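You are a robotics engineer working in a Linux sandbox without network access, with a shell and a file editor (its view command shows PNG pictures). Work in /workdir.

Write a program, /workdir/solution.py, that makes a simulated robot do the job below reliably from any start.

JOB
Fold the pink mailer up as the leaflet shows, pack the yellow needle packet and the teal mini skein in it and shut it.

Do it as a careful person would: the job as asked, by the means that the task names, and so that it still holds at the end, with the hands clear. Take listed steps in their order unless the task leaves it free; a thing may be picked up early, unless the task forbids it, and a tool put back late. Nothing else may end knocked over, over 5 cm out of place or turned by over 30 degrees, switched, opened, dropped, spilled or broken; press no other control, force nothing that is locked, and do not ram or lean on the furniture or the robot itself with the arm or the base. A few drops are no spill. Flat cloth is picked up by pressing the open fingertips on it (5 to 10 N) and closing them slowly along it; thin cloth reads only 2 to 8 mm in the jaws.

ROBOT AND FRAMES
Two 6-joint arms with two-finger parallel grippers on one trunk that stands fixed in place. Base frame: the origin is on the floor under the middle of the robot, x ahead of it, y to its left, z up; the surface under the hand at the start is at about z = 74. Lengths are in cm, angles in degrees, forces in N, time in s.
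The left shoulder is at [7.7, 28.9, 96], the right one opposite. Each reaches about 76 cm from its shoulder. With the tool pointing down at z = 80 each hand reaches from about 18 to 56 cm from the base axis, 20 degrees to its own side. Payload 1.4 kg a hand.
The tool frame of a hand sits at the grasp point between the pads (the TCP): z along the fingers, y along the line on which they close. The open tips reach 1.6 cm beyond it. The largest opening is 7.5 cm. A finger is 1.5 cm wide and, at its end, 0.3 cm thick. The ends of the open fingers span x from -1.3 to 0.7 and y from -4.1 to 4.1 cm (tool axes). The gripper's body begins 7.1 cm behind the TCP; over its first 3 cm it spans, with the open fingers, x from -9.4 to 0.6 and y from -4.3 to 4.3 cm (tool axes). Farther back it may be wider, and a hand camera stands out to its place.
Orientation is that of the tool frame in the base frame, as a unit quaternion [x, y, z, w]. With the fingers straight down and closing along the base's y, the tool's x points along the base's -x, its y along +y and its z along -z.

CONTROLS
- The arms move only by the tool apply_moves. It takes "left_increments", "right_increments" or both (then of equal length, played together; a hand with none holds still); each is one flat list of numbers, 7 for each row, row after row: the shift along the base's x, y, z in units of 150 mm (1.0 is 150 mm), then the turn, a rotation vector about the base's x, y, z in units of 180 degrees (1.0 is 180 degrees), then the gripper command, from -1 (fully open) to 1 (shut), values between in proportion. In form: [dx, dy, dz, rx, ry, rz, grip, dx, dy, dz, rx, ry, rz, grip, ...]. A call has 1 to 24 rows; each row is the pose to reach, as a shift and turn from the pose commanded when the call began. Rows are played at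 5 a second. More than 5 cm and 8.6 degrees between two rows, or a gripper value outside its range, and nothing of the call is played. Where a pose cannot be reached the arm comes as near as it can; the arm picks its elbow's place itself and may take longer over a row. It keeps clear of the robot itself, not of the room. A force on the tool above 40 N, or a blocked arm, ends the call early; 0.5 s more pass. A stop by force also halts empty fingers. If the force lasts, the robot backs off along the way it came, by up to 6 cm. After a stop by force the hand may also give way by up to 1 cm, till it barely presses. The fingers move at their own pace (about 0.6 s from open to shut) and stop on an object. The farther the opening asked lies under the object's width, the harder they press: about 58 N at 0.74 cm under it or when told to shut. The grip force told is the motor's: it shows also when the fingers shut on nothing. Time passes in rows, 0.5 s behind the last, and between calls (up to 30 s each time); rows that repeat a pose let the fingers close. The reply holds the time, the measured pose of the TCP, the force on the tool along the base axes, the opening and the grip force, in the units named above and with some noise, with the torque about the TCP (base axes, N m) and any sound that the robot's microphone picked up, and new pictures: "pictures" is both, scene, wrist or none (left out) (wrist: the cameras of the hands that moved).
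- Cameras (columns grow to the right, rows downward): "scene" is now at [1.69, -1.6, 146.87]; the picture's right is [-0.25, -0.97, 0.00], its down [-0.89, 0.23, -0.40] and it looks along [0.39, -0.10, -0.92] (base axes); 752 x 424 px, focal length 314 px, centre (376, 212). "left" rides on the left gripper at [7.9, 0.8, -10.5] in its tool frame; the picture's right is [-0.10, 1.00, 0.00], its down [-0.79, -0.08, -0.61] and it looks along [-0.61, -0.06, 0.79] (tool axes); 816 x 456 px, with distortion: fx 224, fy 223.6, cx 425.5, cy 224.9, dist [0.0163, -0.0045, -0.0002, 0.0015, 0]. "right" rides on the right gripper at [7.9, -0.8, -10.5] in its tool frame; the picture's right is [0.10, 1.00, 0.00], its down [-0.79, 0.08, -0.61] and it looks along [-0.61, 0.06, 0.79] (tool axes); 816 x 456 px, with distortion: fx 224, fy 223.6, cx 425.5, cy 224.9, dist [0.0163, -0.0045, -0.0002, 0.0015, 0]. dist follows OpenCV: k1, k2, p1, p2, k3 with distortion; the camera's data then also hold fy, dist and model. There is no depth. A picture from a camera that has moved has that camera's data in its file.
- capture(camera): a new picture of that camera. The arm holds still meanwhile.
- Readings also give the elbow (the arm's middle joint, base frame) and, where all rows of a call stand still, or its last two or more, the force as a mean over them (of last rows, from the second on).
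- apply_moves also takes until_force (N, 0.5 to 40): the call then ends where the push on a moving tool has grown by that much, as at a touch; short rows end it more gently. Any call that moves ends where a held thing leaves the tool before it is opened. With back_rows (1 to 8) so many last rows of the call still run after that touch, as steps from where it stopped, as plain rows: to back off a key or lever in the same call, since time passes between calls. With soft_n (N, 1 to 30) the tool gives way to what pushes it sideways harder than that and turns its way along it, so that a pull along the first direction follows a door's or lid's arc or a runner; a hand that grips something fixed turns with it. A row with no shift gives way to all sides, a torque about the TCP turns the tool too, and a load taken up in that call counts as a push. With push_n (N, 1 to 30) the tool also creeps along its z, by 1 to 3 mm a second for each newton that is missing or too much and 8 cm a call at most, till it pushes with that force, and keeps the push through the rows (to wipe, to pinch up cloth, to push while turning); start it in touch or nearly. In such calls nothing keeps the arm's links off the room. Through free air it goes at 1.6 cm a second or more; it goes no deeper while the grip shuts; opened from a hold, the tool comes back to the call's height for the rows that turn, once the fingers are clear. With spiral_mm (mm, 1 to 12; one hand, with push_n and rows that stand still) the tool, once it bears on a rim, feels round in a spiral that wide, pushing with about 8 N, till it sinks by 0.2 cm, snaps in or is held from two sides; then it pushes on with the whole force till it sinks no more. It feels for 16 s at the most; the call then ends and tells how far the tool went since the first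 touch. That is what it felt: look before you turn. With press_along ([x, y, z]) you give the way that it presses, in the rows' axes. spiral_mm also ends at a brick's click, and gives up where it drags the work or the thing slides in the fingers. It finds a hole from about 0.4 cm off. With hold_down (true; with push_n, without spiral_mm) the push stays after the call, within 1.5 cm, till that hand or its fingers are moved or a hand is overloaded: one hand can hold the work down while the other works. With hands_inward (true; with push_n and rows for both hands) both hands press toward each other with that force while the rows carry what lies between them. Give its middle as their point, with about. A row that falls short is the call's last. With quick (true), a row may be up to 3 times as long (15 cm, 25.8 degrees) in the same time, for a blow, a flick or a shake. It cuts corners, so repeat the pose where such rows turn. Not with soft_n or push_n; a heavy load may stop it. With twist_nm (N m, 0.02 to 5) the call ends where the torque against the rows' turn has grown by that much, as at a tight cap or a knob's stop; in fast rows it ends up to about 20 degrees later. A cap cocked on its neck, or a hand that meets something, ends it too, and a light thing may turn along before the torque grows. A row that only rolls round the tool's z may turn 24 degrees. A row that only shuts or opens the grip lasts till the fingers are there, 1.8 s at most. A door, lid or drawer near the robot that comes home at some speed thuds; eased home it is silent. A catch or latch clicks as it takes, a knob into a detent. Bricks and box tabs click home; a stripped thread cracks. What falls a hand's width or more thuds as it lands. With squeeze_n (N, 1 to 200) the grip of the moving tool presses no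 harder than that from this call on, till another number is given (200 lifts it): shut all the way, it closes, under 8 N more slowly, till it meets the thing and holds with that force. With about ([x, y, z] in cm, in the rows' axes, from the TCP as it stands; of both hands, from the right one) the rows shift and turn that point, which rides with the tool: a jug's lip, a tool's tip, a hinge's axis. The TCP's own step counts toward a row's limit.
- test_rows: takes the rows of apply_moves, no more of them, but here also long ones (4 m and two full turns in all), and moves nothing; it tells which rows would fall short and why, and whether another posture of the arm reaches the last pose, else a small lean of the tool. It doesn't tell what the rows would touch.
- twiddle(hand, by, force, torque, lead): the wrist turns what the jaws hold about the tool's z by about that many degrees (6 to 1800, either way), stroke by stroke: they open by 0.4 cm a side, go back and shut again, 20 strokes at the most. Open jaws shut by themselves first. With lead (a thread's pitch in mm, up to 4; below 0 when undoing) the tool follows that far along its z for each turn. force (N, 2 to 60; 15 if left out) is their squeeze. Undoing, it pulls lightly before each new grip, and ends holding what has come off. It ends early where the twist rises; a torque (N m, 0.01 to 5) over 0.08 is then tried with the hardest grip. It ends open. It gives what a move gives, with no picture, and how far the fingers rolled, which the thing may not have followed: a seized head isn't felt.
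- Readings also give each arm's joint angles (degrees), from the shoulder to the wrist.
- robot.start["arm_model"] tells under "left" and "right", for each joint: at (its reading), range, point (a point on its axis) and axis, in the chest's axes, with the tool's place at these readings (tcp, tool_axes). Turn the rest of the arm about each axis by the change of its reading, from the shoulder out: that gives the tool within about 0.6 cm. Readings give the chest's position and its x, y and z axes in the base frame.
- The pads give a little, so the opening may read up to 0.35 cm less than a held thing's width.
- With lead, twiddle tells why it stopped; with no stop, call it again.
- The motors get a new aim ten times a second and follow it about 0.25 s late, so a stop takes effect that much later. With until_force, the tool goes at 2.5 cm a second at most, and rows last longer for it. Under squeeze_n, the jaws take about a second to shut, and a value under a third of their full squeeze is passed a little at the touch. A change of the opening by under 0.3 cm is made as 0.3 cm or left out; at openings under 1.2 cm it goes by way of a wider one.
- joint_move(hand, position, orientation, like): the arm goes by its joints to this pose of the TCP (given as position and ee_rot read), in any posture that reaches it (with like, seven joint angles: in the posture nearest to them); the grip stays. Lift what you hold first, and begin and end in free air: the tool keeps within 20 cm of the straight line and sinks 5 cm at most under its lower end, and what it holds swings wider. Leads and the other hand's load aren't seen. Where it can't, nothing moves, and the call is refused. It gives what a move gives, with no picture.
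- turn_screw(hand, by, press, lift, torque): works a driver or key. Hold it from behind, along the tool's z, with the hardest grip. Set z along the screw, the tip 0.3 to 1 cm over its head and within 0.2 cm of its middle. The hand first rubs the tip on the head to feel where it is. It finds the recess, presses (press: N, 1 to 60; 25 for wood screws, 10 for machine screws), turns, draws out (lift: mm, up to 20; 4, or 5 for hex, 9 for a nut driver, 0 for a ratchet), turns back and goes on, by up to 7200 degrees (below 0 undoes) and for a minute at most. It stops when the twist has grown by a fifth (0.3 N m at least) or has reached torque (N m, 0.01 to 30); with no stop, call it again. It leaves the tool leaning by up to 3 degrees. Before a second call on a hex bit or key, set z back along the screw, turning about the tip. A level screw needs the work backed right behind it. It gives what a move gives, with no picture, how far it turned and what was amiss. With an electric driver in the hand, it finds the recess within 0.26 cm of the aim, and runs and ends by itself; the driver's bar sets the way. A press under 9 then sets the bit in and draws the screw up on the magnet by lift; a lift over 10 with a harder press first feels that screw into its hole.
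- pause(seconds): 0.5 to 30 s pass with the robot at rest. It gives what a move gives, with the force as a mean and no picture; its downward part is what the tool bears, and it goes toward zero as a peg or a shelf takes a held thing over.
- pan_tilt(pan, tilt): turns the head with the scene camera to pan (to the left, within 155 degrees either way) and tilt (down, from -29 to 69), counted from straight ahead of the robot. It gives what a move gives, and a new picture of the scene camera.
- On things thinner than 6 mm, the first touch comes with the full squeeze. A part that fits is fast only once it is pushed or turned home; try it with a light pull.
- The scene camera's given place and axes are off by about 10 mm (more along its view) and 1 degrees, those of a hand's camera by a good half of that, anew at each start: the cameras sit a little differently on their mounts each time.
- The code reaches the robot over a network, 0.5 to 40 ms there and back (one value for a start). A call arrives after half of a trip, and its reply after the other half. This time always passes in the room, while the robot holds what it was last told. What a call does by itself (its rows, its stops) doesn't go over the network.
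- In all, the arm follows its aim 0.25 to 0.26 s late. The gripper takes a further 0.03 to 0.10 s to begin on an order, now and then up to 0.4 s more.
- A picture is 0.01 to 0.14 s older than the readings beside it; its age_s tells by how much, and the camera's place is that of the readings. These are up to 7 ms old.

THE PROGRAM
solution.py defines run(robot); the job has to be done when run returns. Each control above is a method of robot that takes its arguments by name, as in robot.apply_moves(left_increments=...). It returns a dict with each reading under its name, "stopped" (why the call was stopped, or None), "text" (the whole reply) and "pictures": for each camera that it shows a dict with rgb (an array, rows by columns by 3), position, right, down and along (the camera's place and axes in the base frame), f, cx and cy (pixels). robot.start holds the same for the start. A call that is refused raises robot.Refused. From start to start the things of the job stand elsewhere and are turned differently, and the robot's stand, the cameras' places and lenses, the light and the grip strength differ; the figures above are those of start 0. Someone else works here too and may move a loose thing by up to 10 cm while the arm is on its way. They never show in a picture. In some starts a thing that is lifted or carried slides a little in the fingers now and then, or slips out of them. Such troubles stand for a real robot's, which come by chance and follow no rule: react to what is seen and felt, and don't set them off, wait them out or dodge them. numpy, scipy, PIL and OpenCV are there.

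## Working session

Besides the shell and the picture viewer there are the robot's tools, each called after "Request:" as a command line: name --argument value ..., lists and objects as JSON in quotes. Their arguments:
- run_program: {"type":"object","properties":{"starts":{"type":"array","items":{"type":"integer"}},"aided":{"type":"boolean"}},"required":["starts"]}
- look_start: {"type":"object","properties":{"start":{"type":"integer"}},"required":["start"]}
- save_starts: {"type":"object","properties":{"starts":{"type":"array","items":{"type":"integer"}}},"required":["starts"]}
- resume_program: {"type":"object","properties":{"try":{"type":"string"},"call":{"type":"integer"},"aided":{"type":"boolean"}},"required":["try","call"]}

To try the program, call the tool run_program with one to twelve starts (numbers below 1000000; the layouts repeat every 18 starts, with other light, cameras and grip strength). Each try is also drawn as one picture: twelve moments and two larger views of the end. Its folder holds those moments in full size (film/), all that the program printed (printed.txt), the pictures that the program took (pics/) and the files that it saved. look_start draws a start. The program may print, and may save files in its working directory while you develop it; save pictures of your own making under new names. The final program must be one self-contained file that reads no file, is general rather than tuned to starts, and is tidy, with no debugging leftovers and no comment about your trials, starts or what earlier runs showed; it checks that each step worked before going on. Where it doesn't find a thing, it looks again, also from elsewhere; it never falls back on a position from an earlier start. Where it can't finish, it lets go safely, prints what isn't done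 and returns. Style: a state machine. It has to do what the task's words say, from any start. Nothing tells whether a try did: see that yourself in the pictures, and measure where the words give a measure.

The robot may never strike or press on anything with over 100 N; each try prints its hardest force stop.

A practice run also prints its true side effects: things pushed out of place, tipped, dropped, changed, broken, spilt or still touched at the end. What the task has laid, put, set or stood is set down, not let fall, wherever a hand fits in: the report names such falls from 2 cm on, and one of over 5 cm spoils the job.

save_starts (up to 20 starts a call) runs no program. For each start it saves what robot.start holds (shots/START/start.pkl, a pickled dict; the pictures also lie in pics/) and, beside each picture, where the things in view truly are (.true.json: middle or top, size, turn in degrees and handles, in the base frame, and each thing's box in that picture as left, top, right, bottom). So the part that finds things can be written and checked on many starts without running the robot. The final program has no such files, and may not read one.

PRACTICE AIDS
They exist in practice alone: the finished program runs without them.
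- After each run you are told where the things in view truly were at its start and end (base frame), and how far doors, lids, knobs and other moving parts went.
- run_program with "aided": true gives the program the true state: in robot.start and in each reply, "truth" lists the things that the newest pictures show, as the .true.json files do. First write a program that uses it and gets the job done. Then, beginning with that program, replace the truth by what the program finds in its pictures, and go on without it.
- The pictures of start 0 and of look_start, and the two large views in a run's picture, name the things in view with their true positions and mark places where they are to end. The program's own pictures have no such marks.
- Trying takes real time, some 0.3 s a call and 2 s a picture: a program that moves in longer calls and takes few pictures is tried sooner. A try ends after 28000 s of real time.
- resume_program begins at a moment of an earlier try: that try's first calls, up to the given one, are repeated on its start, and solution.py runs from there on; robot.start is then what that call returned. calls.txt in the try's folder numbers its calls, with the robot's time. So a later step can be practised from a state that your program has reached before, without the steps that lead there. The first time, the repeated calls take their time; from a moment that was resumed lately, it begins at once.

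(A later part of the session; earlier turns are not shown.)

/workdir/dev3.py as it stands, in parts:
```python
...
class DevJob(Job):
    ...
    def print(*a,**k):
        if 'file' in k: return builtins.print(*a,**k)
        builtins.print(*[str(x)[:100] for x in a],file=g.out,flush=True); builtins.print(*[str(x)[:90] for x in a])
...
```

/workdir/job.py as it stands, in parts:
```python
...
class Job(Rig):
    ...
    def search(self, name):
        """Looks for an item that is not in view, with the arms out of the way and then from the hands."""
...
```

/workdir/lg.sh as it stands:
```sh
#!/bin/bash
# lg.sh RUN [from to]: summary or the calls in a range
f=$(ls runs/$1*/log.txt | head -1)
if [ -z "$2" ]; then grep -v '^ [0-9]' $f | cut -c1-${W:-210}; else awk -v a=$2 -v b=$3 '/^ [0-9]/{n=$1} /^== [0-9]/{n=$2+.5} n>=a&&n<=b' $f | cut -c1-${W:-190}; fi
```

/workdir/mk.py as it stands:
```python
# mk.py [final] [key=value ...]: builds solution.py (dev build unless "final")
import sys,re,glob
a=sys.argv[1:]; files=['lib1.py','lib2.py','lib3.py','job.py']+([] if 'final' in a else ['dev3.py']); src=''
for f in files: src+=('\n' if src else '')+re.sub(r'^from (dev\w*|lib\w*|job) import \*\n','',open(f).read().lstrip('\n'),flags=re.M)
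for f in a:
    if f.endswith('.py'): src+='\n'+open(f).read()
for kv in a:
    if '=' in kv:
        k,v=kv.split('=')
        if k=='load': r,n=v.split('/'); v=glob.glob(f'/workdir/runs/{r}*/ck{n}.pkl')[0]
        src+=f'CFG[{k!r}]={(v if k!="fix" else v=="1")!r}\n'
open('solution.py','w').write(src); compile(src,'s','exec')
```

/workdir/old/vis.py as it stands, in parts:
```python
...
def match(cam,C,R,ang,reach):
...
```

View /workdir/runs/085_start38/film.png

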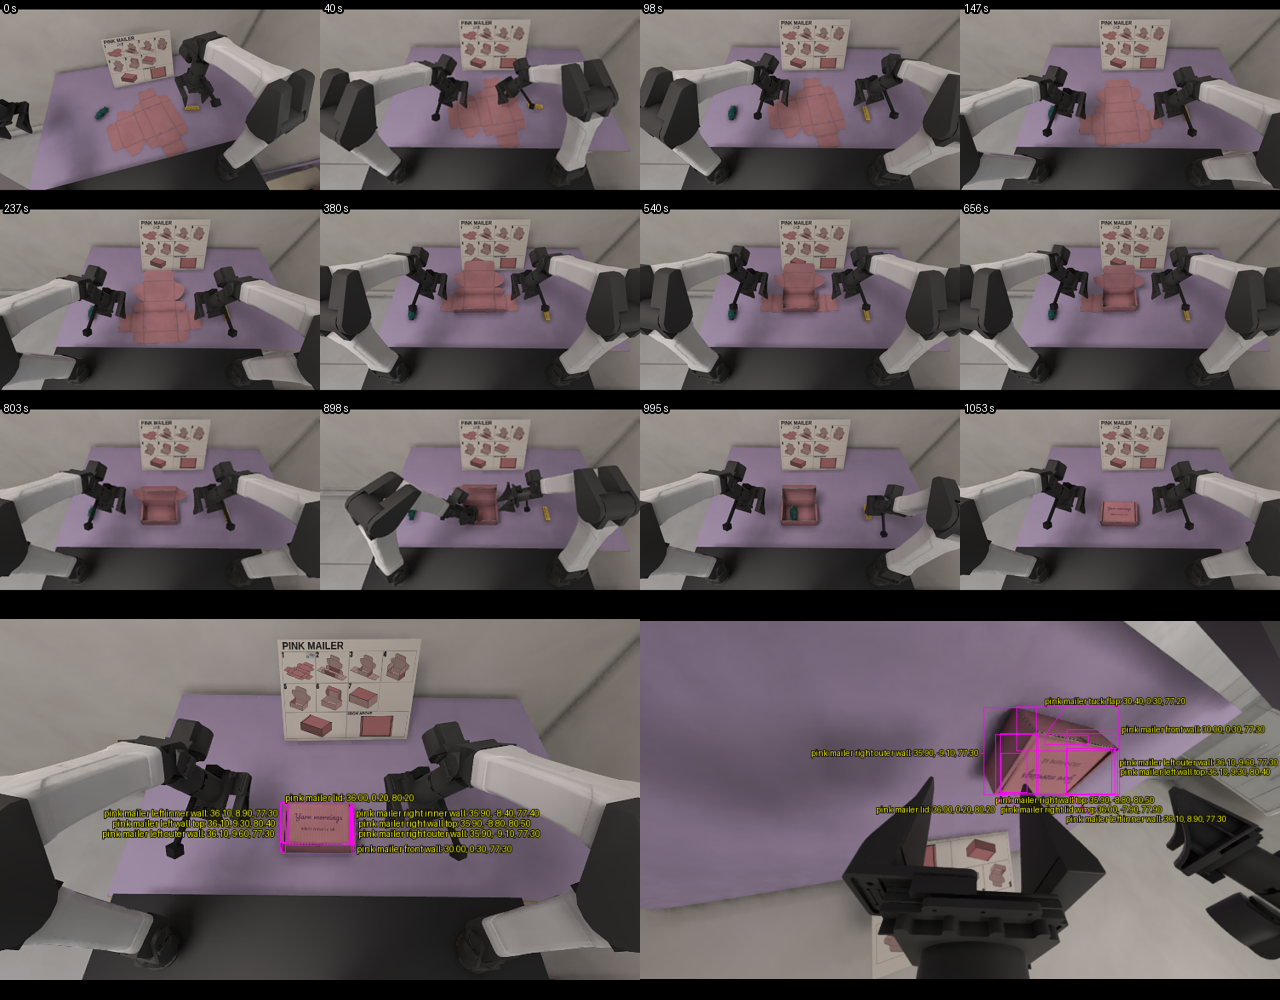

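```bash
cd /workdir && cat pp.py | head -60; ls runs/085_start38/pics | head -80 | tr '\n' ' '; ls v | head -50
```

```text
# helpers for offline work on a run's data.pkl
import pickle,glob,json,os
from job import *
np.set_printoptions(precision=1,suppress=True,linewidth=200)
class Run:
    def __init__(s,name):
        s.dir=glob.glob(f'runs/{name}*')[0]; s.__dict__.update(pickle.load(open(s.dir+'/data.pkl','rb'))); s.files=None
    def rgb(s,k):
        if s.files is None:
            f=s.dir+'/keys.pkl'
            if not os.path.exists(f): pickle.dump({int(cv2.imread(p)[::7,::7].sum()):p for p in glob.glob(s.dir+'/pics/*.png')},open(f,'wb'))
            s.files=pickle.load(open(f,'rb'))
        return cv2.imread(s.files[s.shots[k]['key']])[...,::-1].copy()
    def view(s,k):
        h=s.shots[k]; return View(h['camera'],dict(h['pic'],rgb=s.rgb(k)),h['reading'],s.looks[-1]['gains'][h['camera']])
    def belief(s,look,truth=False):
        B=Belief(); B.x,B.cov=look['x'].copy(),look['cov'].copy()
        if truth: B.x=look['after'].copy(); B.x[B.ANGLES]=s.shots[look['last']-1]['tang']
        return B
def overlay(view,B,scale=1,draw=True):
    im=cv2.resize(view.rgb,None,fx=scale,fy=scale,interpolation=cv2.INTER_CUBIC); eye,axes=B.eye(view); A=B.x[B.ANGLES]
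    pts,mid,out,face=rim_points(eye,A); vis=cast(eye,pts,*fold(A)).min(0)>.985; px=view.project(pts,eye,axes)
    if draw:
        for p in px[vis&view.sees(pts,eye,axes)]: cv2.circle(im,tuple(np.round(((p+.5)*scale-.5)*8).astype(int).tolist()),6,(0,255,0),-1,cv2.LINE_AA,3)
    return im,px
def crop(view,B,size=460,draw=True,pad=10):
    _,px=overlay(view,B); lo=np.maximum(px.min(0)-pad,0); hi=np.minimum(px.max(0)+pad,view.rgb.shape[1::-1]); sc=size/max(hi-lo)
    im=overlay(view,B,sc,draw)[0]; a,b=(lo*sc).astype(int),(hi*sc).astype(int); im=im[a[1]:b[1],a[0]:b[0]][:size,:size]
    out=np.zeros((size,size,3),'u1'); out[:im.shape[0],:im.shape[1]]=im; return out
def sheet(tiles,cols,path='v/a.png'):
    tiles=list(tiles)
    while len(tiles)%cols: tiles.append(tiles[0]*0)
    cv2.imwrite(path,np.vstack([np.hstack(tiles[i:i+cols]) for i in range(0,len(tiles),cols)])[...,::-1])
000_left.json 000_left.png 000_right.json 000_right.png 000_scene.json 000_scene.png 002_scene.json 002_scene.png 003_scene.json 003_scene.png 009_left.json 009_left.png 013_left.json 013_left.png 016_left.json 016_left.png 020_left.json 020_left.png 023_left.json 023_left.png 027_left.json 027_left.png 032_right.json 032_right.png 035_right.json 035_right.png 039_right.json 039_right.png 042_right.json 042_right.png 046_right.json 046_right.png 050_right.json 050_right.png 056_scene.json 056_scene.png 057_left.json 057_left.png 058_right.json 058_right.png 061_left.json 061_left.png 075_scene.json 075_scene.png 076_left.json 076_left.png 077_right.json 077_right.png 080_right.json 080_right.png 094_scene.json 094_scene.png 095_left.json 095_left.png 096_right.json 096_right.png 099_right.json 099_right.png 109_scene.json 109_scene.png 110_left.json 110_left.png 111_right.json 111_right.png 114_right.json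 114_right.png 124_scene.json 124_scene.png 125_left.json 125_left.png 126_right.json 126_right.png 129_right.json 129_right.png 138_scene.json 138_scene.png 139_left.json 139_left.png 140_right.json 140_right.png a.png
b.png
scenes0.png
scenes1.png
scenes2.png
sk.png
```

```bash
cd /workdir && python3 - <<'P'
import cv2,glob,numpy as np
ims=[]
for r in ['085_start36','085_start37','085_start38','085_start39']:
    im=cv2.imread(f'runs/{r}/pics/003_scene.png'); ims.append(cv2.resize(im[0:170,260:500],None,fx=3.2,fy=3.2,interpolation=cv2.INTER_LANCZOS4))
cv2.imwrite('v/a.png',np.vstack([np.hstack(ims[:2]),np.hstack(ims[2:])]))
P
```

```text
(no output)
```

View /workdir/v/a.png

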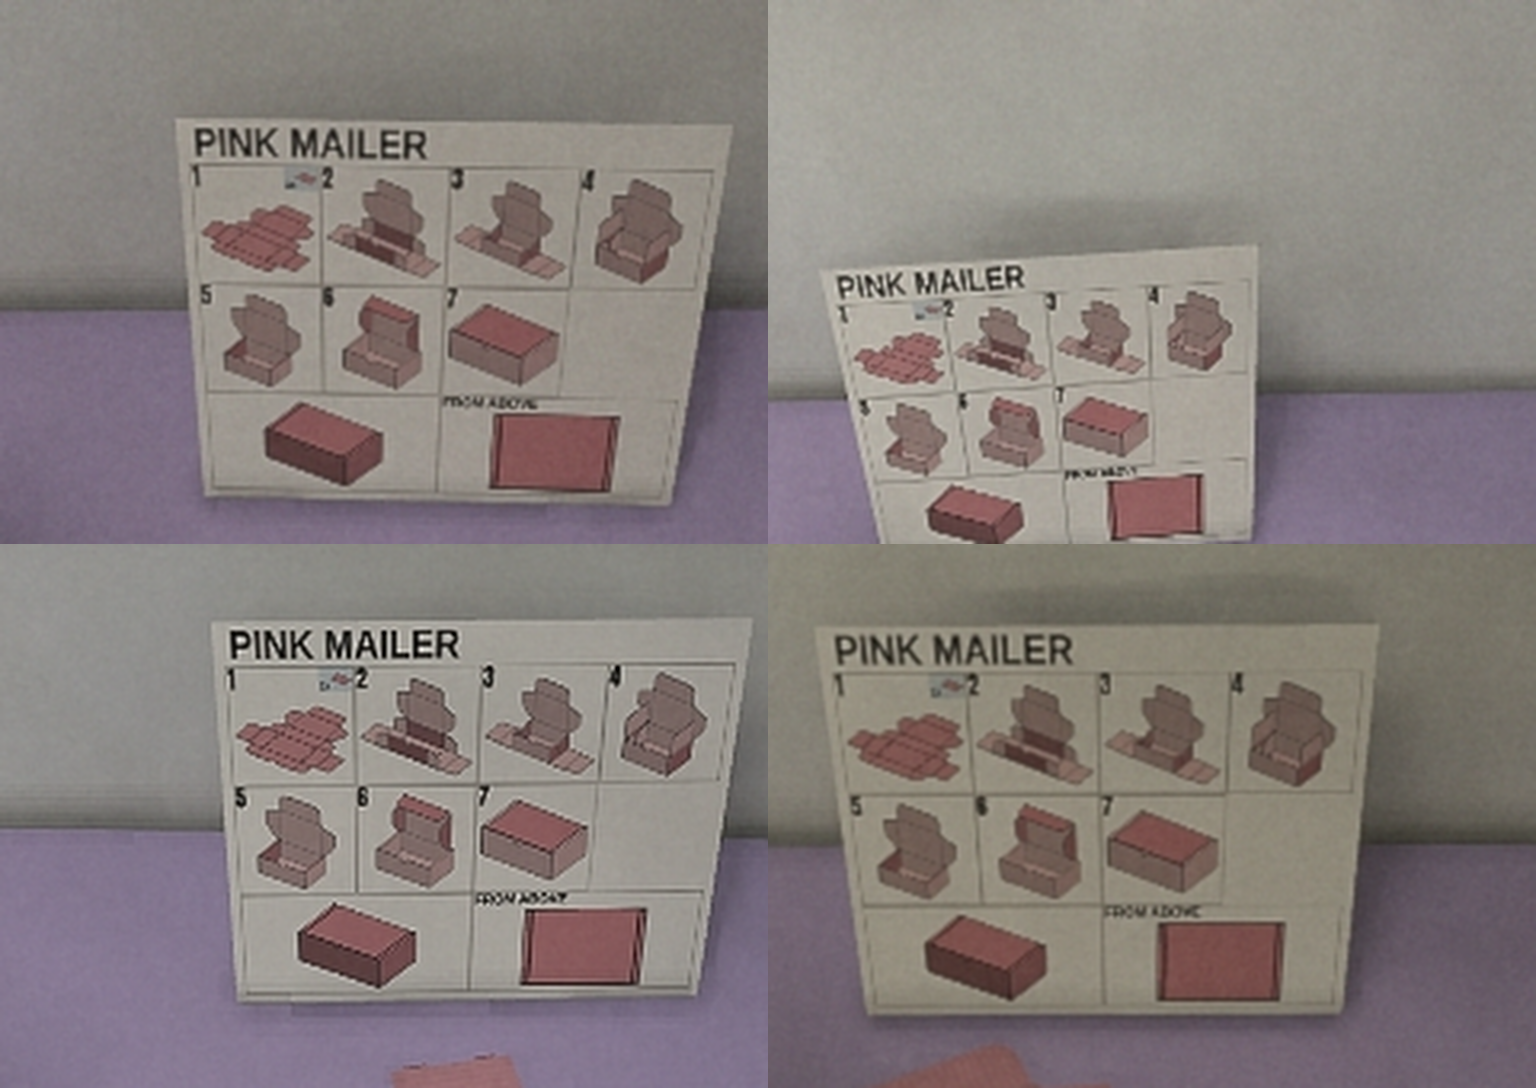

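```bash
cd /workdir && python3 mk.py final && wc solution.py && mkdir -p old/v085 && cp lib?.py job.py solution.py old/v085/
```

```text
 1635 10572 85065 solution.py
```

Request:
run_program --starts '[40,41,42]'

```text
start 40: the program ran to its end; ended at 985 s after 487 calls; force stops 2, the hardest at 40 N; side effects: none; picture: runs/086_start40/film.png
truly, at the start (base frame, cm): pink mailer middle [29.6, 8.3, 74.1], turned -76.0 degrees; yellow needle packet middle [27.3, -31.0, 74.8], turned -89.0 degrees; pink mailer inside top [30.0, 8.4, 74.3], turned -76.0 degrees; teal mini skein middle [34.8, 32.9, 75.7], turned 11.0 degrees; pink mailer right front ear middle [23.7, -5.0, 74.1], turned to -0.0 degrees (shut 90.0, open 0.0); pink mailer right outer wall middle [32.6, -3.8, 74.1], turned to -0.0 degrees (shut 90.0, open 0.0); pink mailer right wall top middle [33.4, -7.2, 74.1], turned to 0.0 degrees (shut 90.0, open 0.0); pink mailer right inner wall middle [34.2, -10.5, 74.1], turned to 0.0 degrees (shut 90.0, open 0.0); pink mailer front wall middle [20.8, 6.2, 74.1], turned to 0.0 degrees (shut 90.0, open 0.0); pink mailer right back ear middle [41.0, -0.8, 74.1], turned to 0.0 degrees (shut 90.0, open 0.0); pink mailer back wall middle [38.4, 10.5, 74.1], turned to -0.0 degrees (shut 90.0, open 0.0); pink mailer left front ear middle [18.2, 17.5, 74.1], turned to -0.0 degrees (shut 90.0, open 0.0); pink mailer right lid wing middle [49.6, 2.3, 74.1], turned to 0.0 degrees (shut 90.0, open 0.0); pink mailer left outer wall middle [26.7, 20.5, 74.1], turned to -0.0 degrees (shut 90.0, open 0.0); pink mailer lid middle [47.1, 12.6, 74.1], turned to -0.0 degrees (shut 90.0, open 0.0); pink mailer left inner wall middle [25.0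, 27.2, 74.1], turned to 0.0 degrees (shut 90.0, open 0.0)
truly, at the end (base frame, cm): pink mailer right wall top middle [35.4, -8.6, 80.5], turned to 89.4 degrees (shut 90.0, open 0.0); pink mailer left wall top middle [36.1, 9.4, 80.4], turned to 90.9 degrees (shut 90.0, open 0.0); pink mailer right outer wall middle [35.4, -9.0, 77.3], turned to 89.6 degrees (shut 90.0, open 0.0); pink mailer right lid wing middle [35.5, -7.8, 77.9], turned to 89.3 degrees (shut 90.0, open 0.0); pink mailer left outer wall middle [36.1, 9.7, 77.3], turned to 89.6 degrees (shut 90.0, open 0.0); pink mailer right inner wall middle [35.4, -8.2, 77.4], turned to 89.9 degrees (shut 90.0, open 0.0); pink mailer left lid wing middle [36.1, 8.5, 77.9], turned to 92.6 degrees (shut 90.0, open 0.0); pink mailer left inner wall middle [36.0, 9.0, 77.3], turned to 88.5 degrees (shut 90.0, open 0.0); pink mailer lid middle [35.8, 0.4, 80.2], turned to 91.1 degrees (shut 90.0, open 0.0); pink mailer front wall middle [29.8, 0.6, 77.3], turned to 89.2 degrees (shut 90.0, open 0.0); pink mailer tuck flap middle [30.1, 0.6, 77.2], turned to 88.5 degrees (shut 90.0, open 0.0); pink mailer back wall middle [41.6, 0.2, 77.3], turned to 91.2 degrees (shut 90.0, open 0.0); mailer leaflet middle [71.9, 3.7, 87.3], turned -100.0 degrees
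truly, parts that move: pink mailer right front ear turns from 90 (shut) to 0 (open) degrees: -0 at the start, -7.8 to 144.1 on the way, 89.5 at the end; pink mailer right outer wall turns from 90 (shut) to 0 (open) degrees: -0 at the start, -0.2 to 90 on the way, 89.6 at the end; pink mailer right wall top turns from 90 (shut) to 0 (open) degrees: 0 at the start, -0.1 to 90.9 on the way, 89.4 at the end; pink mailer right inner wall turns from 90 (shut) to 0 (open) degrees: 0 at the start, 0 to 112.2 on the way, 89.9 at the end; pink mailer front wall turns from 90 (shut) to 0 (open) degrees: 0 at the start, 0 to 138.6 on the way, 89.2 at the end; pink mailer right back ear turns from 90 (shut) to 0 (open) degrees: 0 at the start, -10.6 to 141.2 on the way, 89.5 at the end; pink mailer back wall turns from 90 (shut) to 0 (open) degrees: -0 at the start, -0.1 to 141.7 on the way, 91.2 at the end; pink mailer left front ear turns from 90 (shut) to 0 (open) degrees: -0 at the start, -7.8 to 142.6 on the way, 89.5 at the end
roll_side right was cut short: stopped in row 2 (right hand): the force on the tool passed its limit at 40 N (the readings are from after the stop); the commanded pose is now the measured one
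roll_side left was cut short: stopped in row 4 (left hand): the force on the tool passed its limit at 40 N (the readings are from after the stop); the commanded pose is now the measured one
Done: the mailer is folded, packed and shut.

start 41: the program ran to its end; ended at 940 s after 454 calls; force stops 0; side effects: none; picture: runs/086_start41/film.png
truly, at the start (base frame, cm): pink mailer middle [42.8, 6.5, 74.1], turned -79.0 degrees; yellow needle packet middle [42.2, -33.4, 74.8], turned -81.0 degrees; pink mailer inside top [43.2, 6.5, 74.3], turned -79.0 degrees; teal mini skein middle [39.0, 33.6, 75.7], turned -26.0 degrees; pink mailer right front ear middle [36.2, -6.6, 74.1], turned to -0.0 degrees (shut 90.0, open 0.0); pink mailer left front ear middle [31.9, 16.2, 74.1], turned to -0.0 degrees (shut 90.0, open 0.0); pink mailer right wall top middle [45.8, -9.2, 74.1], turned to 0.0 degrees (shut 90.0, open 0.0); pink mailer right outer wall middle [45.2, -5.8, 74.1], turned to -0.0 degrees (shut 90.0, open 0.0); pink mailer right inner wall middle [46.5, -12.6, 74.1], turned to 0.0 degrees (shut 90.0, open 0.0); pink mailer left outer wall middle [40.5, 18.8, 74.1], turned to -0.0 degrees (shut 90.0, open 0.0); pink mailer front wall middle [34.0, 4.8, 74.1], turned to 0.0 degrees (shut 90.0, open 0.0); pink mailer left wall top middle [39.8, 22.2, 74.1], turned to 0.0 degrees (shut 90.0, open 0.0); pink mailer left inner wall middle [39.2, 25.5, 74.1], turned to 0.0 degrees (shut 90.0, open 0.0); pink mailer left back ear middle [49.4, 19.6, 74.1], turned to 0.0 degrees (shut 90.0, open 0.0); pink mailer right back ear middle [53.8, -3.3, 74.1], turned to 0.0 degrees (shut 90.0, open 0.0); pink mailer back wall middle [51.7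, 8.2, 74.1], turned to -0.0 degrees (shut 90.0, open 0.0)
truly, at the end (base frame, cm): pink mailer right wall top middle [35.4, -9.7, 80.5], turned to 90.0 degrees (shut 90.0, open 0.0); pink mailer left wall top middle [35.5, 8.3, 80.5], turned to 89.6 degrees (shut 90.0, open 0.0); pink mailer right outer wall middle [35.3, -10.0, 77.3], turned to 89.6 degrees (shut 90.0, open 0.0); pink mailer right lid wing middle [35.5, -8.9, 77.9], turned to 89.3 degrees (shut 90.0, open 0.0); pink mailer left outer wall middle [35.5, 8.7, 77.3], turned to 89.6 degrees (shut 90.0, open 0.0); pink mailer right inner wall middle [35.4, -9.3, 77.4], turned to 89.3 degrees (shut 90.0, open 0.0); pink mailer left lid wing middle [35.6, 7.5, 77.9], turned to 90.8 degrees (shut 90.0, open 0.0); pink mailer left inner wall middle [35.5, 7.9, 77.4], turned to 89.7 degrees (shut 90.0, open 0.0); pink mailer lid middle [35.5, -0.7, 80.2], turned to 91.5 degrees (shut 90.0, open 0.0); pink mailer front wall middle [29.5, -0.6, 77.3], turned to 89.4 degrees (shut 90.0, open 0.0); pink mailer tuck flap middle [29.8, -0.6, 77.2], turned to 88.1 degrees (shut 90.0, open 0.0); pink mailer back wall middle [41.3, -0.7, 77.3], turned to 90.8 degrees (shut 90.0, open 0.0)
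truly, parts that move: pink mailer right front ear turns from 90 (shut) to 0 (open) degrees: -0 at the start, -17.9 to 141.5 on the way, 89.5 at the end; pink mailer left front ear turns from 90 (shut) to 0 (open) degrees: -0 at the start, -17.9 to 142.2 on the way, 89.5 at the end; pink mailer right wall top turns from 90 (shut) to 0 (open) degrees: 0 at the start, -1.2 to 90.8 on the way, 90 at the end; pink mailer right outer wall turns from 90 (shut) to 0 (open) degrees: -0 at the start, -0.2 to 90 on the way, 89.6 at the end; pink mailer right inner wall turns from 90 (shut) to 0 (open) degrees: 0 at the start, 0 to 110.7 on the way, 89.3 at the end; pink mailer left outer wall turns from 90 (shut) to 0 (open) degrees: -0 at the start, -0.2 to 90 on the way, 89.6 at the end; pink mailer front wall turns from 90 (shut) to 0 (open) degrees: 0 at the start, 0 to 142.8 on the way, 89.4 at the end; pink mailer left wall top turns from 90 (shut) to 0 (open) degrees: 0 at the start, -1.3 to 98.3 on the way, 89.6 at the end
Done: the mailer is folded, packed and shut.

start 42: the program ran to its end; ended at 955 s after 471 calls; force stops 1, the hardest at 40 N; side effects: none; picture: runs/086_start42/film.png
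truly, at the start (base frame, cm): pink mailer middle [42.3, -0.2, 74.1], turned -72.0 degrees; yellow needle packet middle [32.3, -41.0, 74.8], turned -42.0 degrees; pink mailer inside top [42.7, -0.1, 74.3], turned -72.0 degrees; teal mini skein middle [47.6, 26.1, 75.7], turned -33.0 degrees; pink mailer right front ear middle [37.4, -14.0, 74.1], turned to -0.0 degrees (shut 90.0, open 0.0); pink mailer front wall middle [33.8, -3.0, 74.1], turned to 0.0 degrees (shut 90.0, open 0.0); pink mailer left front ear middle [30.3, 8.1, 74.1], turned to -0.0 degrees (shut 90.0, open 0.0); pink mailer right outer wall middle [46.2, -12.1, 74.1], turned to -0.0 degrees (shut 90.0, open 0.0); pink mailer right wall top middle [47.3, -15.4, 74.1], turned to 0.0 degrees (shut 90.0, open 0.0); pink mailer left outer wall middle [38.5, 11.7, 74.1], turned to -0.0 degrees (shut 90.0, open 0.0); pink mailer left wall top middle [37.4, 15.0, 74.1], turned to 0.0 degrees (shut 90.0, open 0.0); pink mailer right inner wall middle [48.3, -18.7, 74.1], turned to 0.0 degrees (shut 90.0, open 0.0); pink mailer left inner wall middle [36.4, 18.3, 74.1], turned to 0.0 degrees (shut 90.0, open 0.0); pink mailer right back ear middle [54.4, -8.5, 74.1], turned to 0.0 degrees (shut 90.0, open 0.0); pink mailer left back ear middle [47.3, 13.6, 74.1], turned to 0.0 degrees (shut 90.0, open 0.0); pink mailer back wall middle [51.0, 2.6, 74.1], turned to -0.0 degrees (shut 90.0, open 0.0)
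truly, at the end (base frame, cm): pink mailer right wall top middle [35.9, -9.2, 80.5], turned to 89.3 degrees (shut 90.0, open 0.0); pink mailer left wall top middle [36.2, 8.8, 80.4], turned to 90.6 degrees (shut 90.0, open 0.0); pink mailer right outer wall middle [35.9, -9.6, 77.3], turned to 89.6 degrees (shut 90.0, open 0.0); pink mailer left outer wall middle [36.3, 9.1, 77.3], turned to 89.6 degrees (shut 90.0, open 0.0); pink mailer right lid wing middle [35.9, -8.5, 77.9], turned to 89.1 degrees (shut 90.0, open 0.0); pink mailer right inner wall middle [35.9, -8.9, 77.4], turned to 90.0 degrees (shut 90.0, open 0.0); pink mailer left lid wing middle [36.3, 7.9, 77.9], turned to 90.6 degrees (shut 90.0, open 0.0); pink mailer left inner wall middle [36.2, 8.4, 77.3], turned to 88.7 degrees (shut 90.0, open 0.0); pink mailer lid middle [36.1, -0.2, 80.2], turned to 91.1 degrees (shut 90.0, open 0.0); pink mailer front wall middle [30.1, -0.1, 77.3], turned to 89.2 degrees (shut 90.0, open 0.0); pink mailer tuck flap middle [30.4, -0.1, 77.2], turned to 88.5 degrees (shut 90.0, open 0.0); pink mailer back wall middle [41.9, -0.3, 77.3], turned to 91.2 degrees (shut 90.0, open 0.0)
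truly, parts that move: pink mailer right front ear turns from 90 (shut) to 0 (open) degrees: -0 at the start, -12 to 144.3 on the way, 89.5 at the end; pink mailer front wall turns from 90 (shut) to 0 (open) degrees: 0 at the start, 0 to 140.6 on the way, 89.2 at the end; pink mailer left front ear turns from 90 (shut) to 0 (open) degrees: -0 at the start, -12 to 143.7 on the way, 89.5 at the end; pink mailer right outer wall turns from 90 (shut) to 0 (open) degrees: -0 at the start, -0.2 to 90.4 on the way, 89.6 at the end; pink mailer right wall top turns from 90 (shut) to 0 (open) degrees: 0 at the start, -1.1 to 91.1 on the way, 89.3 at the end; pink mailer left outer wall turns from 90 (shut) to 0 (open) degrees: -0 at the start, -0.2 to 90.1 on the way, 89.6 at the end; pink mailer left wall top turns from 90 (shut) to 0 (open) degrees: 0 at the start, -1.3 to 98.3 on the way, 90.6 at the end; pink mailer right inner wall turns from 90 (shut) to 0 (open) degrees: 0 at the start, 0 to 119 on the way, 90 at the end
roll_side right was cut short: stopped in row 5 (right hand): the force on the tool passed its limit at 40 N (the readings are from after the stop); the commanded pose is now the measured one
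Done: the mailer is folded, packed and shut.
```

```bash
cd /workdir && ls runs/086_start40; grep -n "passed its limit" -B7 -A3 runs/086_start40/calls.txt | cut -c1-260 | head -60; grep -n "passed its limit" -B7 -A3 runs/086_start42/calls.txt | cut -c1-260
```

```text
calls.txt
film
film.png
pics
printed.txt
solution.py
```

View /workdir/runs/086_start40/film.png

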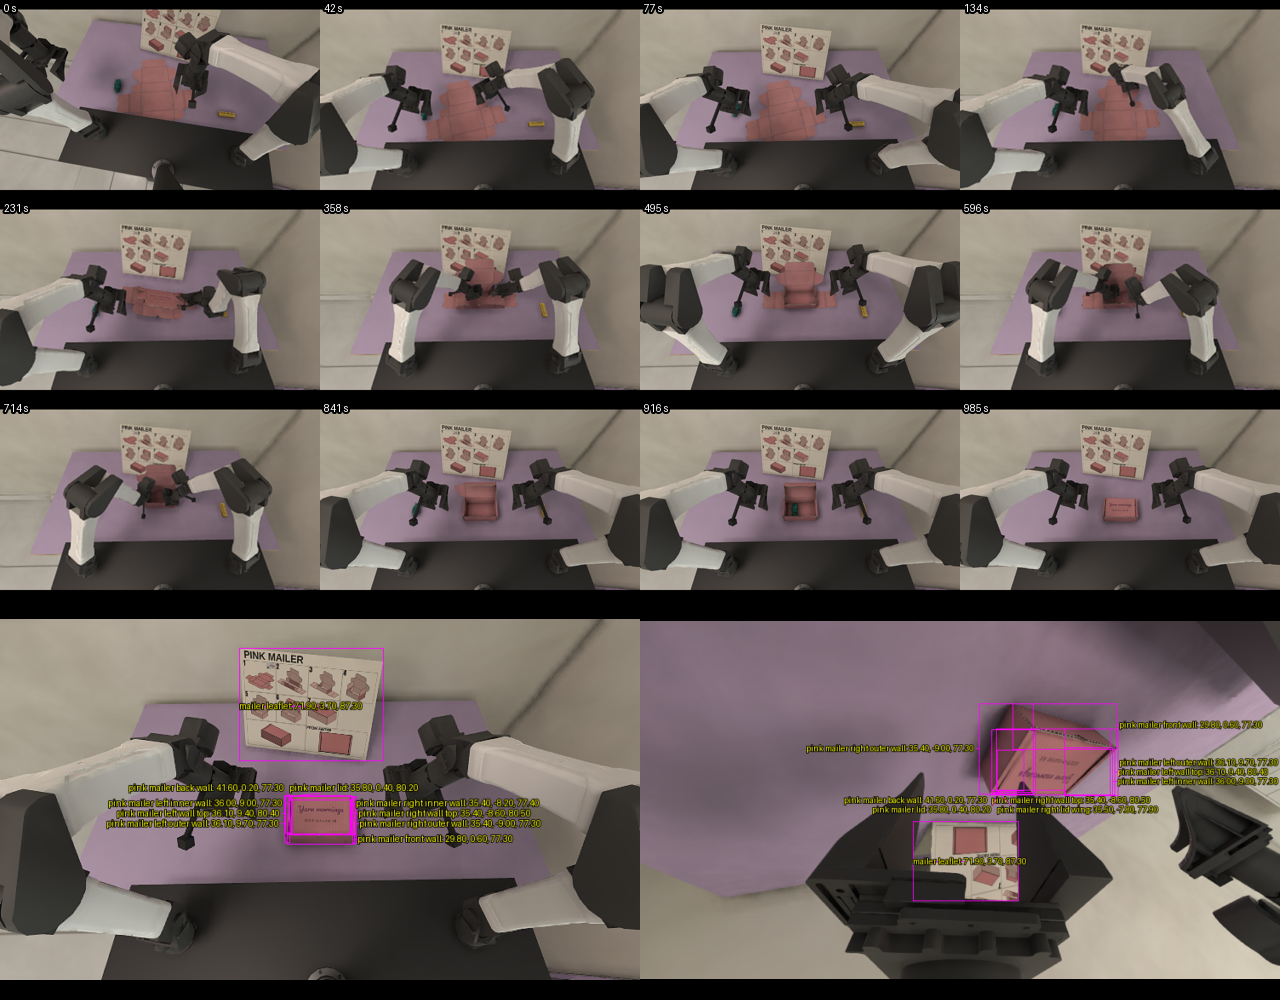

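```bash
cd /workdir && sed -n '300,305p' runs/086_start40/calls.txt | cut -c1-300; grep -n -i "stop" runs/086_start40/calls.txt | cut -c1-200 | head; wc -l runs/086_start40/calls.txt; cat c.sh
```

```text
300 622.7 s pause
301 622.7 s capture
302 624.1 s apply_moves
303 629.5 s apply_moves
304 630.2 s apply_moves
305 631.5 s apply_moves
487 runs/086_start40/calls.txt
#!/bin/bash
./lg.sh $1 $2 $3 | grep -v -e withdraw -e pinch_up -e in_step -e '^  !' | sed -E 's/ e\[/ [/; s/stopped in row ([0-9]+) \([a-z]+ hand\): the held[^|]*\|?/SLIP\1/; s/heard: //' | cut -c1-${W:-150}
```

```bash
cd /workdir && for r in 40 42; do echo start $r; awk '$1>=236 && $1<=385 {printf "%s:%s%.1f ", $1, substr($4,1,1), $2-p; } {p=$2}' runs/086_start$r/calls.txt; echo; done; ./c.sh 085_start36 258 290
```

```text
start 40
236:p1.0 237:c0.0 238:c0.1 239:c0.0 240:a2.4 241:p1.0 242:c0.0 243:a1.4 244:a5.4 245:a0.7 246:a0.8 247:a0.8 248:a1.6 249:a4.1 250:p12.6 251:a0.7 252:a2.0 253:a1.7 254:a1.2 255:a2.2 256:j0.8 257:j0.7 258:p1.1 259:c0.0 260:c0.1 261:c0.0 262:a4.8 263:a1.6 264:a3.8 265:a0.9 266:a1.8 267:p1.0 268:c0.1 269:a2.4 270:a3.8 271:a5.3 272:a3.5 273:p6.5 274:a1.8 275:a1.1 276:a1.8 277:p2.5 278:a1.3 279:a1.5 280:a1.1 281:a1.0 282:p3.5 283:a1.9 284:a1.1 285:a1.6 286:p3.5 287:a1.0 288:p8.6 289:a3.3 290:a1.0 291:a1.9 292:a2.6 293:a1.1 294:a3.2 295:p1.0 296:c0.0 297:c0.1 298:c0.0 299:a2.1 300:p1.1 301:c0.0 302:a1.4 303:a5.4 304:a0.7 305:a1.3 306:a2.6 307:a1.9 308:a1.4 309:a1.3 310:j0.8 311:j0.7 312:p1.0 313:c0.1 314:c0.0 315:c0.1 316:a2.6 317:p1.1 318:c0.0 319:a1.4 320:a5.4 321:a0.7 322:a1.6 323:a4.9 324:p12.5 325:a2.4 326:a0.9 327:a2.2 328:a3.1 329:p1.1 330:c0.0 331:a1.6 332:a1.1 333:a1.4 334:a1.7 335:p1.1 336:c0.0 337:a2.4 338:a3.8 339:a5.1 340:a3.1 341:p6.5 342:a1.8 343:a1.1 344:a2.1 345:p2.5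 346:a1.3 347:a1.9 348:a1.6 349:a1.1 350:p3.5 351:a1.2 352:a1.1 353:p8.6 354:a3.1 355:a1.0 356:a1.9 357:a2.1 358:a1.2 359:a2.9 360:p1.1 361:c0.0 362:c0.1 363:c0.0 364:a3.3 365:p1.0 366:c0.0 367:a1.8 368:a1.0 369:a1.8 370:a1.4 371:a3.3 372:p1.1 373:c0.0 374:a1.6 375:a0.9 376:a4.6 377:p3.5 378:a2.0 379:a3.9 380:a2.0 381:a2.1 382:a1.2 383:a3.0 384:p1.0 385:c0.0 
start 42
236:c0.0 237:a1.4 238:a5.3 239:a1.5 240:a1.9 241:a2.2 242:a1.1 243:a1.3 244:j0.7 245:j0.8 246:p1.0 247:c0.0 248:c0.0 249:c0.1 250:a2.6 251:p1.1 252:c0.0 253:a1.4 254:a5.3 255:a0.7 256:a1.6 257:a4.8 258:p12.5 259:a2.4 260:a0.9 261:a2.1 262:a4.1 263:a1.5 264:a3.8 265:a0.7 266:a0.7 267:a1.8 268:p1.0 269:c0.0 270:a2.5 271:a3.7 272:a5.1 273:a3.0 274:p6.5 275:a1.7 276:a1.1 277:a1.5 278:p2.5 279:a0.8 280:a1.3 281:a1.1 282:a1.3 283:p3.6 284:a2.0 285:a1.5 286:a1.6 287:p3.5 288:a1.1 289:a1.1 290:p8.5 291:a3.8 292:a0.9 293:a1.9 294:a2.6 295:a1.2 296:a3.1 297:p1.0 298:c0.0 299:c0.1 300:c0.0 301:a2.0 302:p1.1 303:c0.0 304:a1.4 305:a5.3 306:a0.7 307:a1.5 308:a4.7 309:p12.5 310:a2.3 311:a0.9 312:a2.2 313:a2.9 314:p1.0 315:c0.0 316:a1.7 317:a0.9 318:a1.4 319:a1.7 320:p1.0 321:c0.0 322:a2.4 323:a3.8 324:a5.1 325:a2.9 326:p6.5 327:a2.0 328:a1.3 329:a1.5 330:p2.5 331:a1.3 332:a1.9 333:a1.5 334:a1.4 335:p3.6 336:a1.8 337:a1.0 338:p8.5 339:a3.3 340:a0.9 341:a1.9 342:a2.2 343:a1.1 344:a2.9 345:p1.0 346:c0.0 347:c0.1 348:c0.0 349:a3.2 350:p1.0 351:c0.0 352:a1.6 353:a0.9 354:a1.7 355:a1.4 356:a3.3 357:p1.0 358:c0.0 359:a1.6 360:a0.9 361:a4.5 362:p3.6 363:a1.9 364:a3.9 365:a1.9 366:a2.2 367:a1.1 368:a2.9 369:p1.0 370:c0.1 371:c0.0 372:c0.0 373:a3.9 374:p1.0 375:c0.0 376:a1.6 377:a0.9 378:a1.4 379:a3.6 380:p1.0 381:c0.0 382:a1.4 383:a5.3 384:a1.9 385:p13.5 
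 258 bear_down:4 L[-3.3 -0. 0.3] [-0.3 -0.5 -0.4] f[-1 0 18] w0.0 
 259 roll_side:27 R[23.5 -0.2 4.4] [0.3 0.3 -0.4] f[0 -1 0] w0.0 
 glance err[ 0.3 -0.4 0.1] 
 262 feel_table:2 R[23.6 -0. 0.1] [0.4 0.5 -0.7] f[-1 -1 1] w0.0 
 263 roll_side:30 R[20.4 -0.8 5.1] [-0. -0.3 -0. ] f[1 2 -2] w0.0 RO=10 RT=6 RI=25 
 264 roll_side:31 R[8.9 -1.2 8.6] [-0.1 -0.7 -0.5] f[1 -1 1] w7.5 RFE=89 RBE=89 RO=87 RT=5 RI=22 
 265 roll_side:34 R[6.2 -0.7 4.8] [0. -0.2 -0.3] f[-1 -1 4] w5.6 RBE=94 RO=90 RT=71 RI=65 
 266 roll_side:37 RBE=89 RO=88 RT=72 RI=70 
 267 roll_side:38 R[6.4 0.6 3. ] [-0.1 -0.6 -0.3] f[-1 -2 1] w3.7 RT=70 RI=86 
 268 press_tabs:15 R[7.8 -3.8 7.5] [-0. -0.5 -0.4] f[-1 -1 1] w3.7 RT=67 RI=87 tab[600 107]
 269 press_tabs:16 R[8.9 -3.6 7.5] [-0.1 -0.3 -0.1] f[-4 3 3] w0.8 RO=90 RT=68 RI=112 tab[868 36]
 270 press_tabs:17 tab[868 36]
 271 press_tabs:20 R[9. -3.7 7.3] [-0. -0.4 0. ] f[-2 -3 16] w0.9 RT=69 RI=111 tab[868 35]
 272 bear:4 R[8.9 -3.7 7.2] [-0.1 -0.4 -0.1] f[1 -11 24] w0.9 [44.2 0.4 -89. ] RT=72 RI=108 tab[868 32]
 273 bear:4 R[8.9 -3.8 7.1] [-0.1 -0.5 -0.2] f[0 -2 21] w0.9 RT=74 RI=106 tab[868 30]
 274 bear:4 R[8.9 -4. 7. ] [-0.1 -0.7 -0.3] f[0 -4 26] w0.9 RT=77 RI=104 tab[867 27]
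 275 press_tabs:23 front=87 back=86 RT=81 RI=100 click, click | tab[868 22]
 276 bear:4 R[8.9 -4.2 6.7] [-0.1 -0.9 -0.6] f[-2 -3 25] w1.3 RT=84 RI=96 tab[856 19]
 277 bear:4 R[8.9 -4.2 6.7] [-0.1 -0.9 -0.6] f[-1 2 25] w1.3 RT=86 RI=94 tab[857 16]
 278 press_tabs:29 RT=90 RI=90 tab[855 11]
 279 press_tabs:31 R[8.3 -3.1 8.4] [-0. 0.2 0.1] f[0 0 -1] w2.6 tab[856 11]
 280 press_tabs:32 R[8.1 -3. 14.5] [-0.2 0.3 0.2] f[1 1 -1] w2.6 tab[856 11]
 review err[0.5 0.1 0.2] 
== 288 roll_side left [ 44.2   0.4 -90. ] front=88 back=87 lid=-1 RW=15 LFE=85 LBE=83 t=610
 glance err[0.5 0.2 0.2] 
```

```bash
cd /workdir && python3 mk.py fix=0 until=bend_flap
```

```text
(no output)
```

Request:
run_program --starts '[40,42]' --aided true

```text
start 40: the program ran to its end; ended at 730 s after 336 calls; force stops 0; side effects: none; picture: runs/087_start40/film.png
truly, at the start (base frame, cm): pink mailer middle [29.6, 8.3, 74.1], turned -76.0 degrees; yellow needle packet middle [27.3, -31.0, 74.8], turned -89.0 degrees; pink mailer inside top [30.0, 8.4, 74.3], turned -76.0 degrees; teal mini skein middle [34.8, 32.9, 75.7], turned 11.0 degrees; pink mailer right front ear middle [23.7, -5.0, 74.1], turned to -0.0 degrees (shut 90.0, open 0.0); pink mailer right outer wall middle [32.6, -3.8, 74.1], turned to -0.0 degrees (shut 90.0, open 0.0); pink mailer right wall top middle [33.4, -7.2, 74.1], turned to 0.0 degrees (shut 90.0, open 0.0); pink mailer right inner wall middle [34.2, -10.5, 74.1], turned to 0.0 degrees (shut 90.0, open 0.0); pink mailer front wall middle [20.8, 6.2, 74.1], turned to 0.0 degrees (shut 90.0, open 0.0); pink mailer right back ear middle [41.0, -0.8, 74.1], turned to 0.0 degrees (shut 90.0, open 0.0); pink mailer back wall middle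 [38.4, 10.5, 74.1], turned to -0.0 degrees (shut 90.0, open 0.0); pink mailer left front ear middle [18.2, 17.5, 74.1], turned to -0.0 degrees (shut 90.0, open 0.0); pink mailer right lid wing middle [49.6, 2.3, 74.1], turned to 0.0 degrees (shut 90.0, open 0.0); pink mailer left outer wall middle [26.7, 20.5, 74.1], turned to -0.0 degrees (shut 90.0, open 0.0); pink mailer lid middle [47.1, 12.6, 74.1], turned to -0.0 degrees (shut 90.0, open 0.0); pink mailer left inner wall middle [25.0, 27.2, 74.1], turned to 0.0 degrees (shut 90.0, open 0.0)
truly, at the end (base frame, cm): pink mailer middle [44.7, 0.4, 74.1], turned -90.0 degrees; yellow needle packet middle [29.1, -38.8, 74.8], turned -89.0 degrees; pink mailer inside top [45.1, 0.4, 74.3], turned -90.0 degrees; teal mini skein middle [37.2, 38.2, 75.7], turned 4.0 degrees; pink mailer right lid wing middle [50.0, -10.1, 86.3], turned to 17.7 degrees (shut 90.0, open 0.0); pink mailer right wall top middle [44.7, -8.6, 80.5], turned to 89.7 degrees (shut 90.0, open 0.0); pink mailer left wall top middle [44.8, 9.4, 80.4], turned to 90.7 degrees (shut 90.0, open 0.0); pink mailer left lid wing middle [50.9, 10.9, 86.3], turned to 0.0 degrees (shut 90.0, open 0.0); pink mailer right outer wall middle [44.7, -9.0, 77.3], turned to 89.6 degrees (shut 90.0, open 0.0); pink mailer left outer wall middle [44.8, 9.8, 77.3], turned to 89.6 degrees (shut 90.0, open 0.0); pink mailer right inner wall middle [44.7, -8.2, 77.4], turned to 89.7 degrees (shut 90.0, open 0.0); pink mailer left inner wall middle [44.8, 9.0, 77.3], turned to 88.7 degrees (shut 90.0, open 0.0); pink mailer lid middle [50.8, 0.3, 86.2], turned to -0.5 degrees (shut 90.0, open 0.0); pink mailer front wall middle [38.9, 0.5, 77.3], turned to 90.4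 degrees (shut 90.0, open 0.0); pink mailer tuck flap middle [51.0, 0.3, 94.7], turned to -0.7 degrees (shut 90.0, open 0.0); pink mailer back wall middle [50.7, 0.3, 77.3], turned to 89.4 degrees (shut 90.0, open 0.0)
truly, parts that move: pink mailer right front ear turns from 90 (shut) to 0 (open) degrees: -0 at the start, -6.8 to 143.9 on the way, 89.5 at the end; pink mailer right outer wall turns from 90 (shut) to 0 (open) degrees: -0 at the start, -0.2 to 90.6 on the way, 89.6 at the end; pink mailer right wall top turns from 90 (shut) to 0 (open) degrees: 0 at the start, -0.1 to 90.1 on the way, 89.7 at the end; pink mailer right inner wall turns from 90 (shut) to 0 (open) degrees: 0 at the start, 0 to 112.5 on the way, 89.7 at the end; pink mailer front wall turns from 90 (shut) to 0 (open) degrees: 0 at the start, 0 to 138.1 on the way, 90.4 at the end; pink mailer right back ear turns from 90 (shut) to 0 (open) degrees: 0 at the start, -12 to 141.6 on the way, 89.5 at the end; pink mailer back wall turns from 90 (shut) to 0 (open) degrees: -0 at the start, -0.1 to 142 on the way, 89.4 at the end; pink mailer left front ear turns from 90 (shut) to 0 (open) degrees: -0 at the start, -6.8 to 141.6 on the way, 89.5 at the end
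park packet was cut short: the packet is not in the jaws

start 42: the program ran to its end; ended at 696 s after 327 calls; force stops 0; side effects: none; picture: runs/087_start42/film.png
truly, at the start (base frame, cm): pink mailer middle [42.3, -0.2, 74.1], turned -72.0 degrees; yellow needle packet middle [32.3, -41.0, 74.8], turned -42.0 degrees; pink mailer inside top [42.7, -0.1, 74.3], turned -72.0 degrees; teal mini skein middle [47.6, 26.1, 75.7], turned -33.0 degrees; pink mailer right front ear middle [37.4, -14.0, 74.1], turned to -0.0 degrees (shut 90.0, open 0.0); pink mailer front wall middle [33.8, -3.0, 74.1], turned to 0.0 degrees (shut 90.0, open 0.0); pink mailer left front ear middle [30.3, 8.1, 74.1], turned to -0.0 degrees (shut 90.0, open 0.0); pink mailer right outer wall middle [46.2, -12.1, 74.1], turned to -0.0 degrees (shut 90.0, open 0.0); pink mailer right wall top middle [47.3, -15.4, 74.1], turned to 0.0 degrees (shut 90.0, open 0.0); pink mailer left outer wall middle [38.5, 11.7, 74.1], turned to -0.0 degrees (shut 90.0, open 0.0); pink mailer left wall top middle [37.4, 15.0, 74.1], turned to 0.0 degrees (shut 90.0, open 0.0); pink mailer right inner wall middle [48.3, -18.7, 74.1], turned to 0.0 degrees (shut 90.0, open 0.0); pink mailer left inner wall middle [36.4, 18.3, 74.1], turned to 0.0 degrees (shut 90.0, open 0.0); pink mailer right back ear middle [54.4, -8.5, 74.1], turned to 0.0 degrees (shut 90.0, open 0.0); pink mailer left back ear middle [47.3, 13.6, 74.1], turned to 0.0 degrees (shut 90.0, open 0.0); pink mailer back wall middle [51.0, 2.6, 74.1], turned to -0.0 degrees (shut 90.0, open 0.0)
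truly, at the end (base frame, cm): pink mailer middle [44.3, 0.0, 74.1], turned -89.0 degrees; yellow needle packet middle [32.3, -41.0, 74.8], turned -42.0 degrees; pink mailer inside top [44.7, 0.0, 74.3], turned -89.0 degrees; teal mini skein middle [37.0, 37.1, 75.7], turned 2.0 degrees; pink mailer left lid wing middle [50.1, 10.7, 86.3], turned to 0.1 degrees (shut 90.0, open 0.0); pink mailer right lid wing middle [50.0, -10.3, 86.3], turned to 15.8 degrees (shut 90.0, open 0.0); pink mailer left wall top middle [44.1, 9.1, 80.4], turned to 91.0 degrees (shut 90.0, open 0.0); pink mailer right wall top middle [44.6, -9.0, 80.5], turned to 89.9 degrees (shut 90.0, open 0.0); pink mailer left outer wall middle [44.1, 9.4, 77.3], turned to 89.6 degrees (shut 90.0, open 0.0); pink mailer right outer wall middle [44.6, -9.3, 77.3], turned to 89.6 degrees (shut 90.0, open 0.0); pink mailer right inner wall middle [44.6, -8.6, 77.4], turned to 89.4 degrees (shut 90.0, open 0.0); pink mailer left inner wall middle [44.1, 8.7, 77.3], turned to 88.4 degrees (shut 90.0, open 0.0); pink mailer lid middle [50.4, 0.2, 86.2], turned to -0.5 degrees (shut 90.0, open 0.0); pink mailer front wall middle [38.4, -0.1, 77.3], turned to 90.1 degrees (shut 90.0, open 0.0); pink mailer tuck flap middle [50.6, 0.2, 94.7], turned to -0.8 degrees (shut 90.0, open 0.0); pink mailer back wall middle [50.3, 0.2, 77.3], turned to 89.4 degrees (shut 90.0, open 0.0)
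truly, parts that move: pink mailer right front ear turns from 90 (shut) to 0 (open) degrees: -0 at the start, -12.9 to 146 on the way, 89.5 at the end; pink mailer front wall turns from 90 (shut) to 0 (open) degrees: 0 at the start, 0 to 141.1 on the way, 90.1 at the end; pink mailer left front ear turns from 90 (shut) to 0 (open) degrees: -0 at the start, -12.9 to 140.6 on the way, 89.5 at the end; pink mailer right outer wall turns from 90 (shut) to 0 (open) degrees: -0 at the start, -1.1 to 90.1 on the way, 89.6 at the end; pink mailer right wall top turns from 90 (shut) to 0 (open) degrees: 0 at the start, -3.1 to 90.6 on the way, 89.9 at the end; pink mailer left outer wall turns from 90 (shut) to 0 (open) degrees: -0 at the start, -0.2 to 90 on the way, 89.6 at the end; pink mailer left wall top turns from 90 (shut) to 0 (open) degrees: 0 at the start, -1.2 to 98.3 on the way, 91 at the end; pink mailer right inner wall turns from 90 (shut) to 0 (open) degrees: 0 at the start, 0 to 113.2 on the way, 89.4 at the end
```

```bash
cd /workdir && for d in runs/083* runs/085* runs/087*; do echo "# $d"; python3 - $d/log.txt <<'P'
import sys,re
st=None;cur=[];on=False
for l in open(sys.argv[1]):
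    if l.startswith('=='): st=' '.join(l.split()[2:4]); continue
    m=re.match(r' (\d+) (\w+):(\d+) (.*)',l)
    if not m: continue
    if m[2]=='pinch_up' and m[3]=='12': on=True; cur=[]
    if on:
        f=re.search(r'e\[([^\]]*)\] f\[([^\]]*)\] w([\d.]+)',m[4])
        ang=re.findall(r'(?:RI|LI|RW|front)=(-?\d+)',m[4])
        if f: cur.append(f"{m[2][0]}{m[3]}[{f[2].strip()}]"+(f'a{ang[0]}' if ang else ''))
        if m[2]=='pinch_up' and int(m[3])>=23 or m[2] not in('pinch_up','bear_down'):
            if 'roll' in st: print(st[10:11],' '.join(cur))
            on=False
P
done; grep -n "def pinch_up" job.py
```

```text
# runs/083_start30
# runs/083_start32
# runs/083_start33
# runs/083_start34
# runs/083_start35
# runs/085_start36
# runs/085_start37
# runs/085_start38
# runs/085_start39
# runs/087_start40
# runs/087_start42
456:    def pinch_up(self, side, crease, away, length, R, finger, top, squeeze=14, press=24, behind=.7):
```

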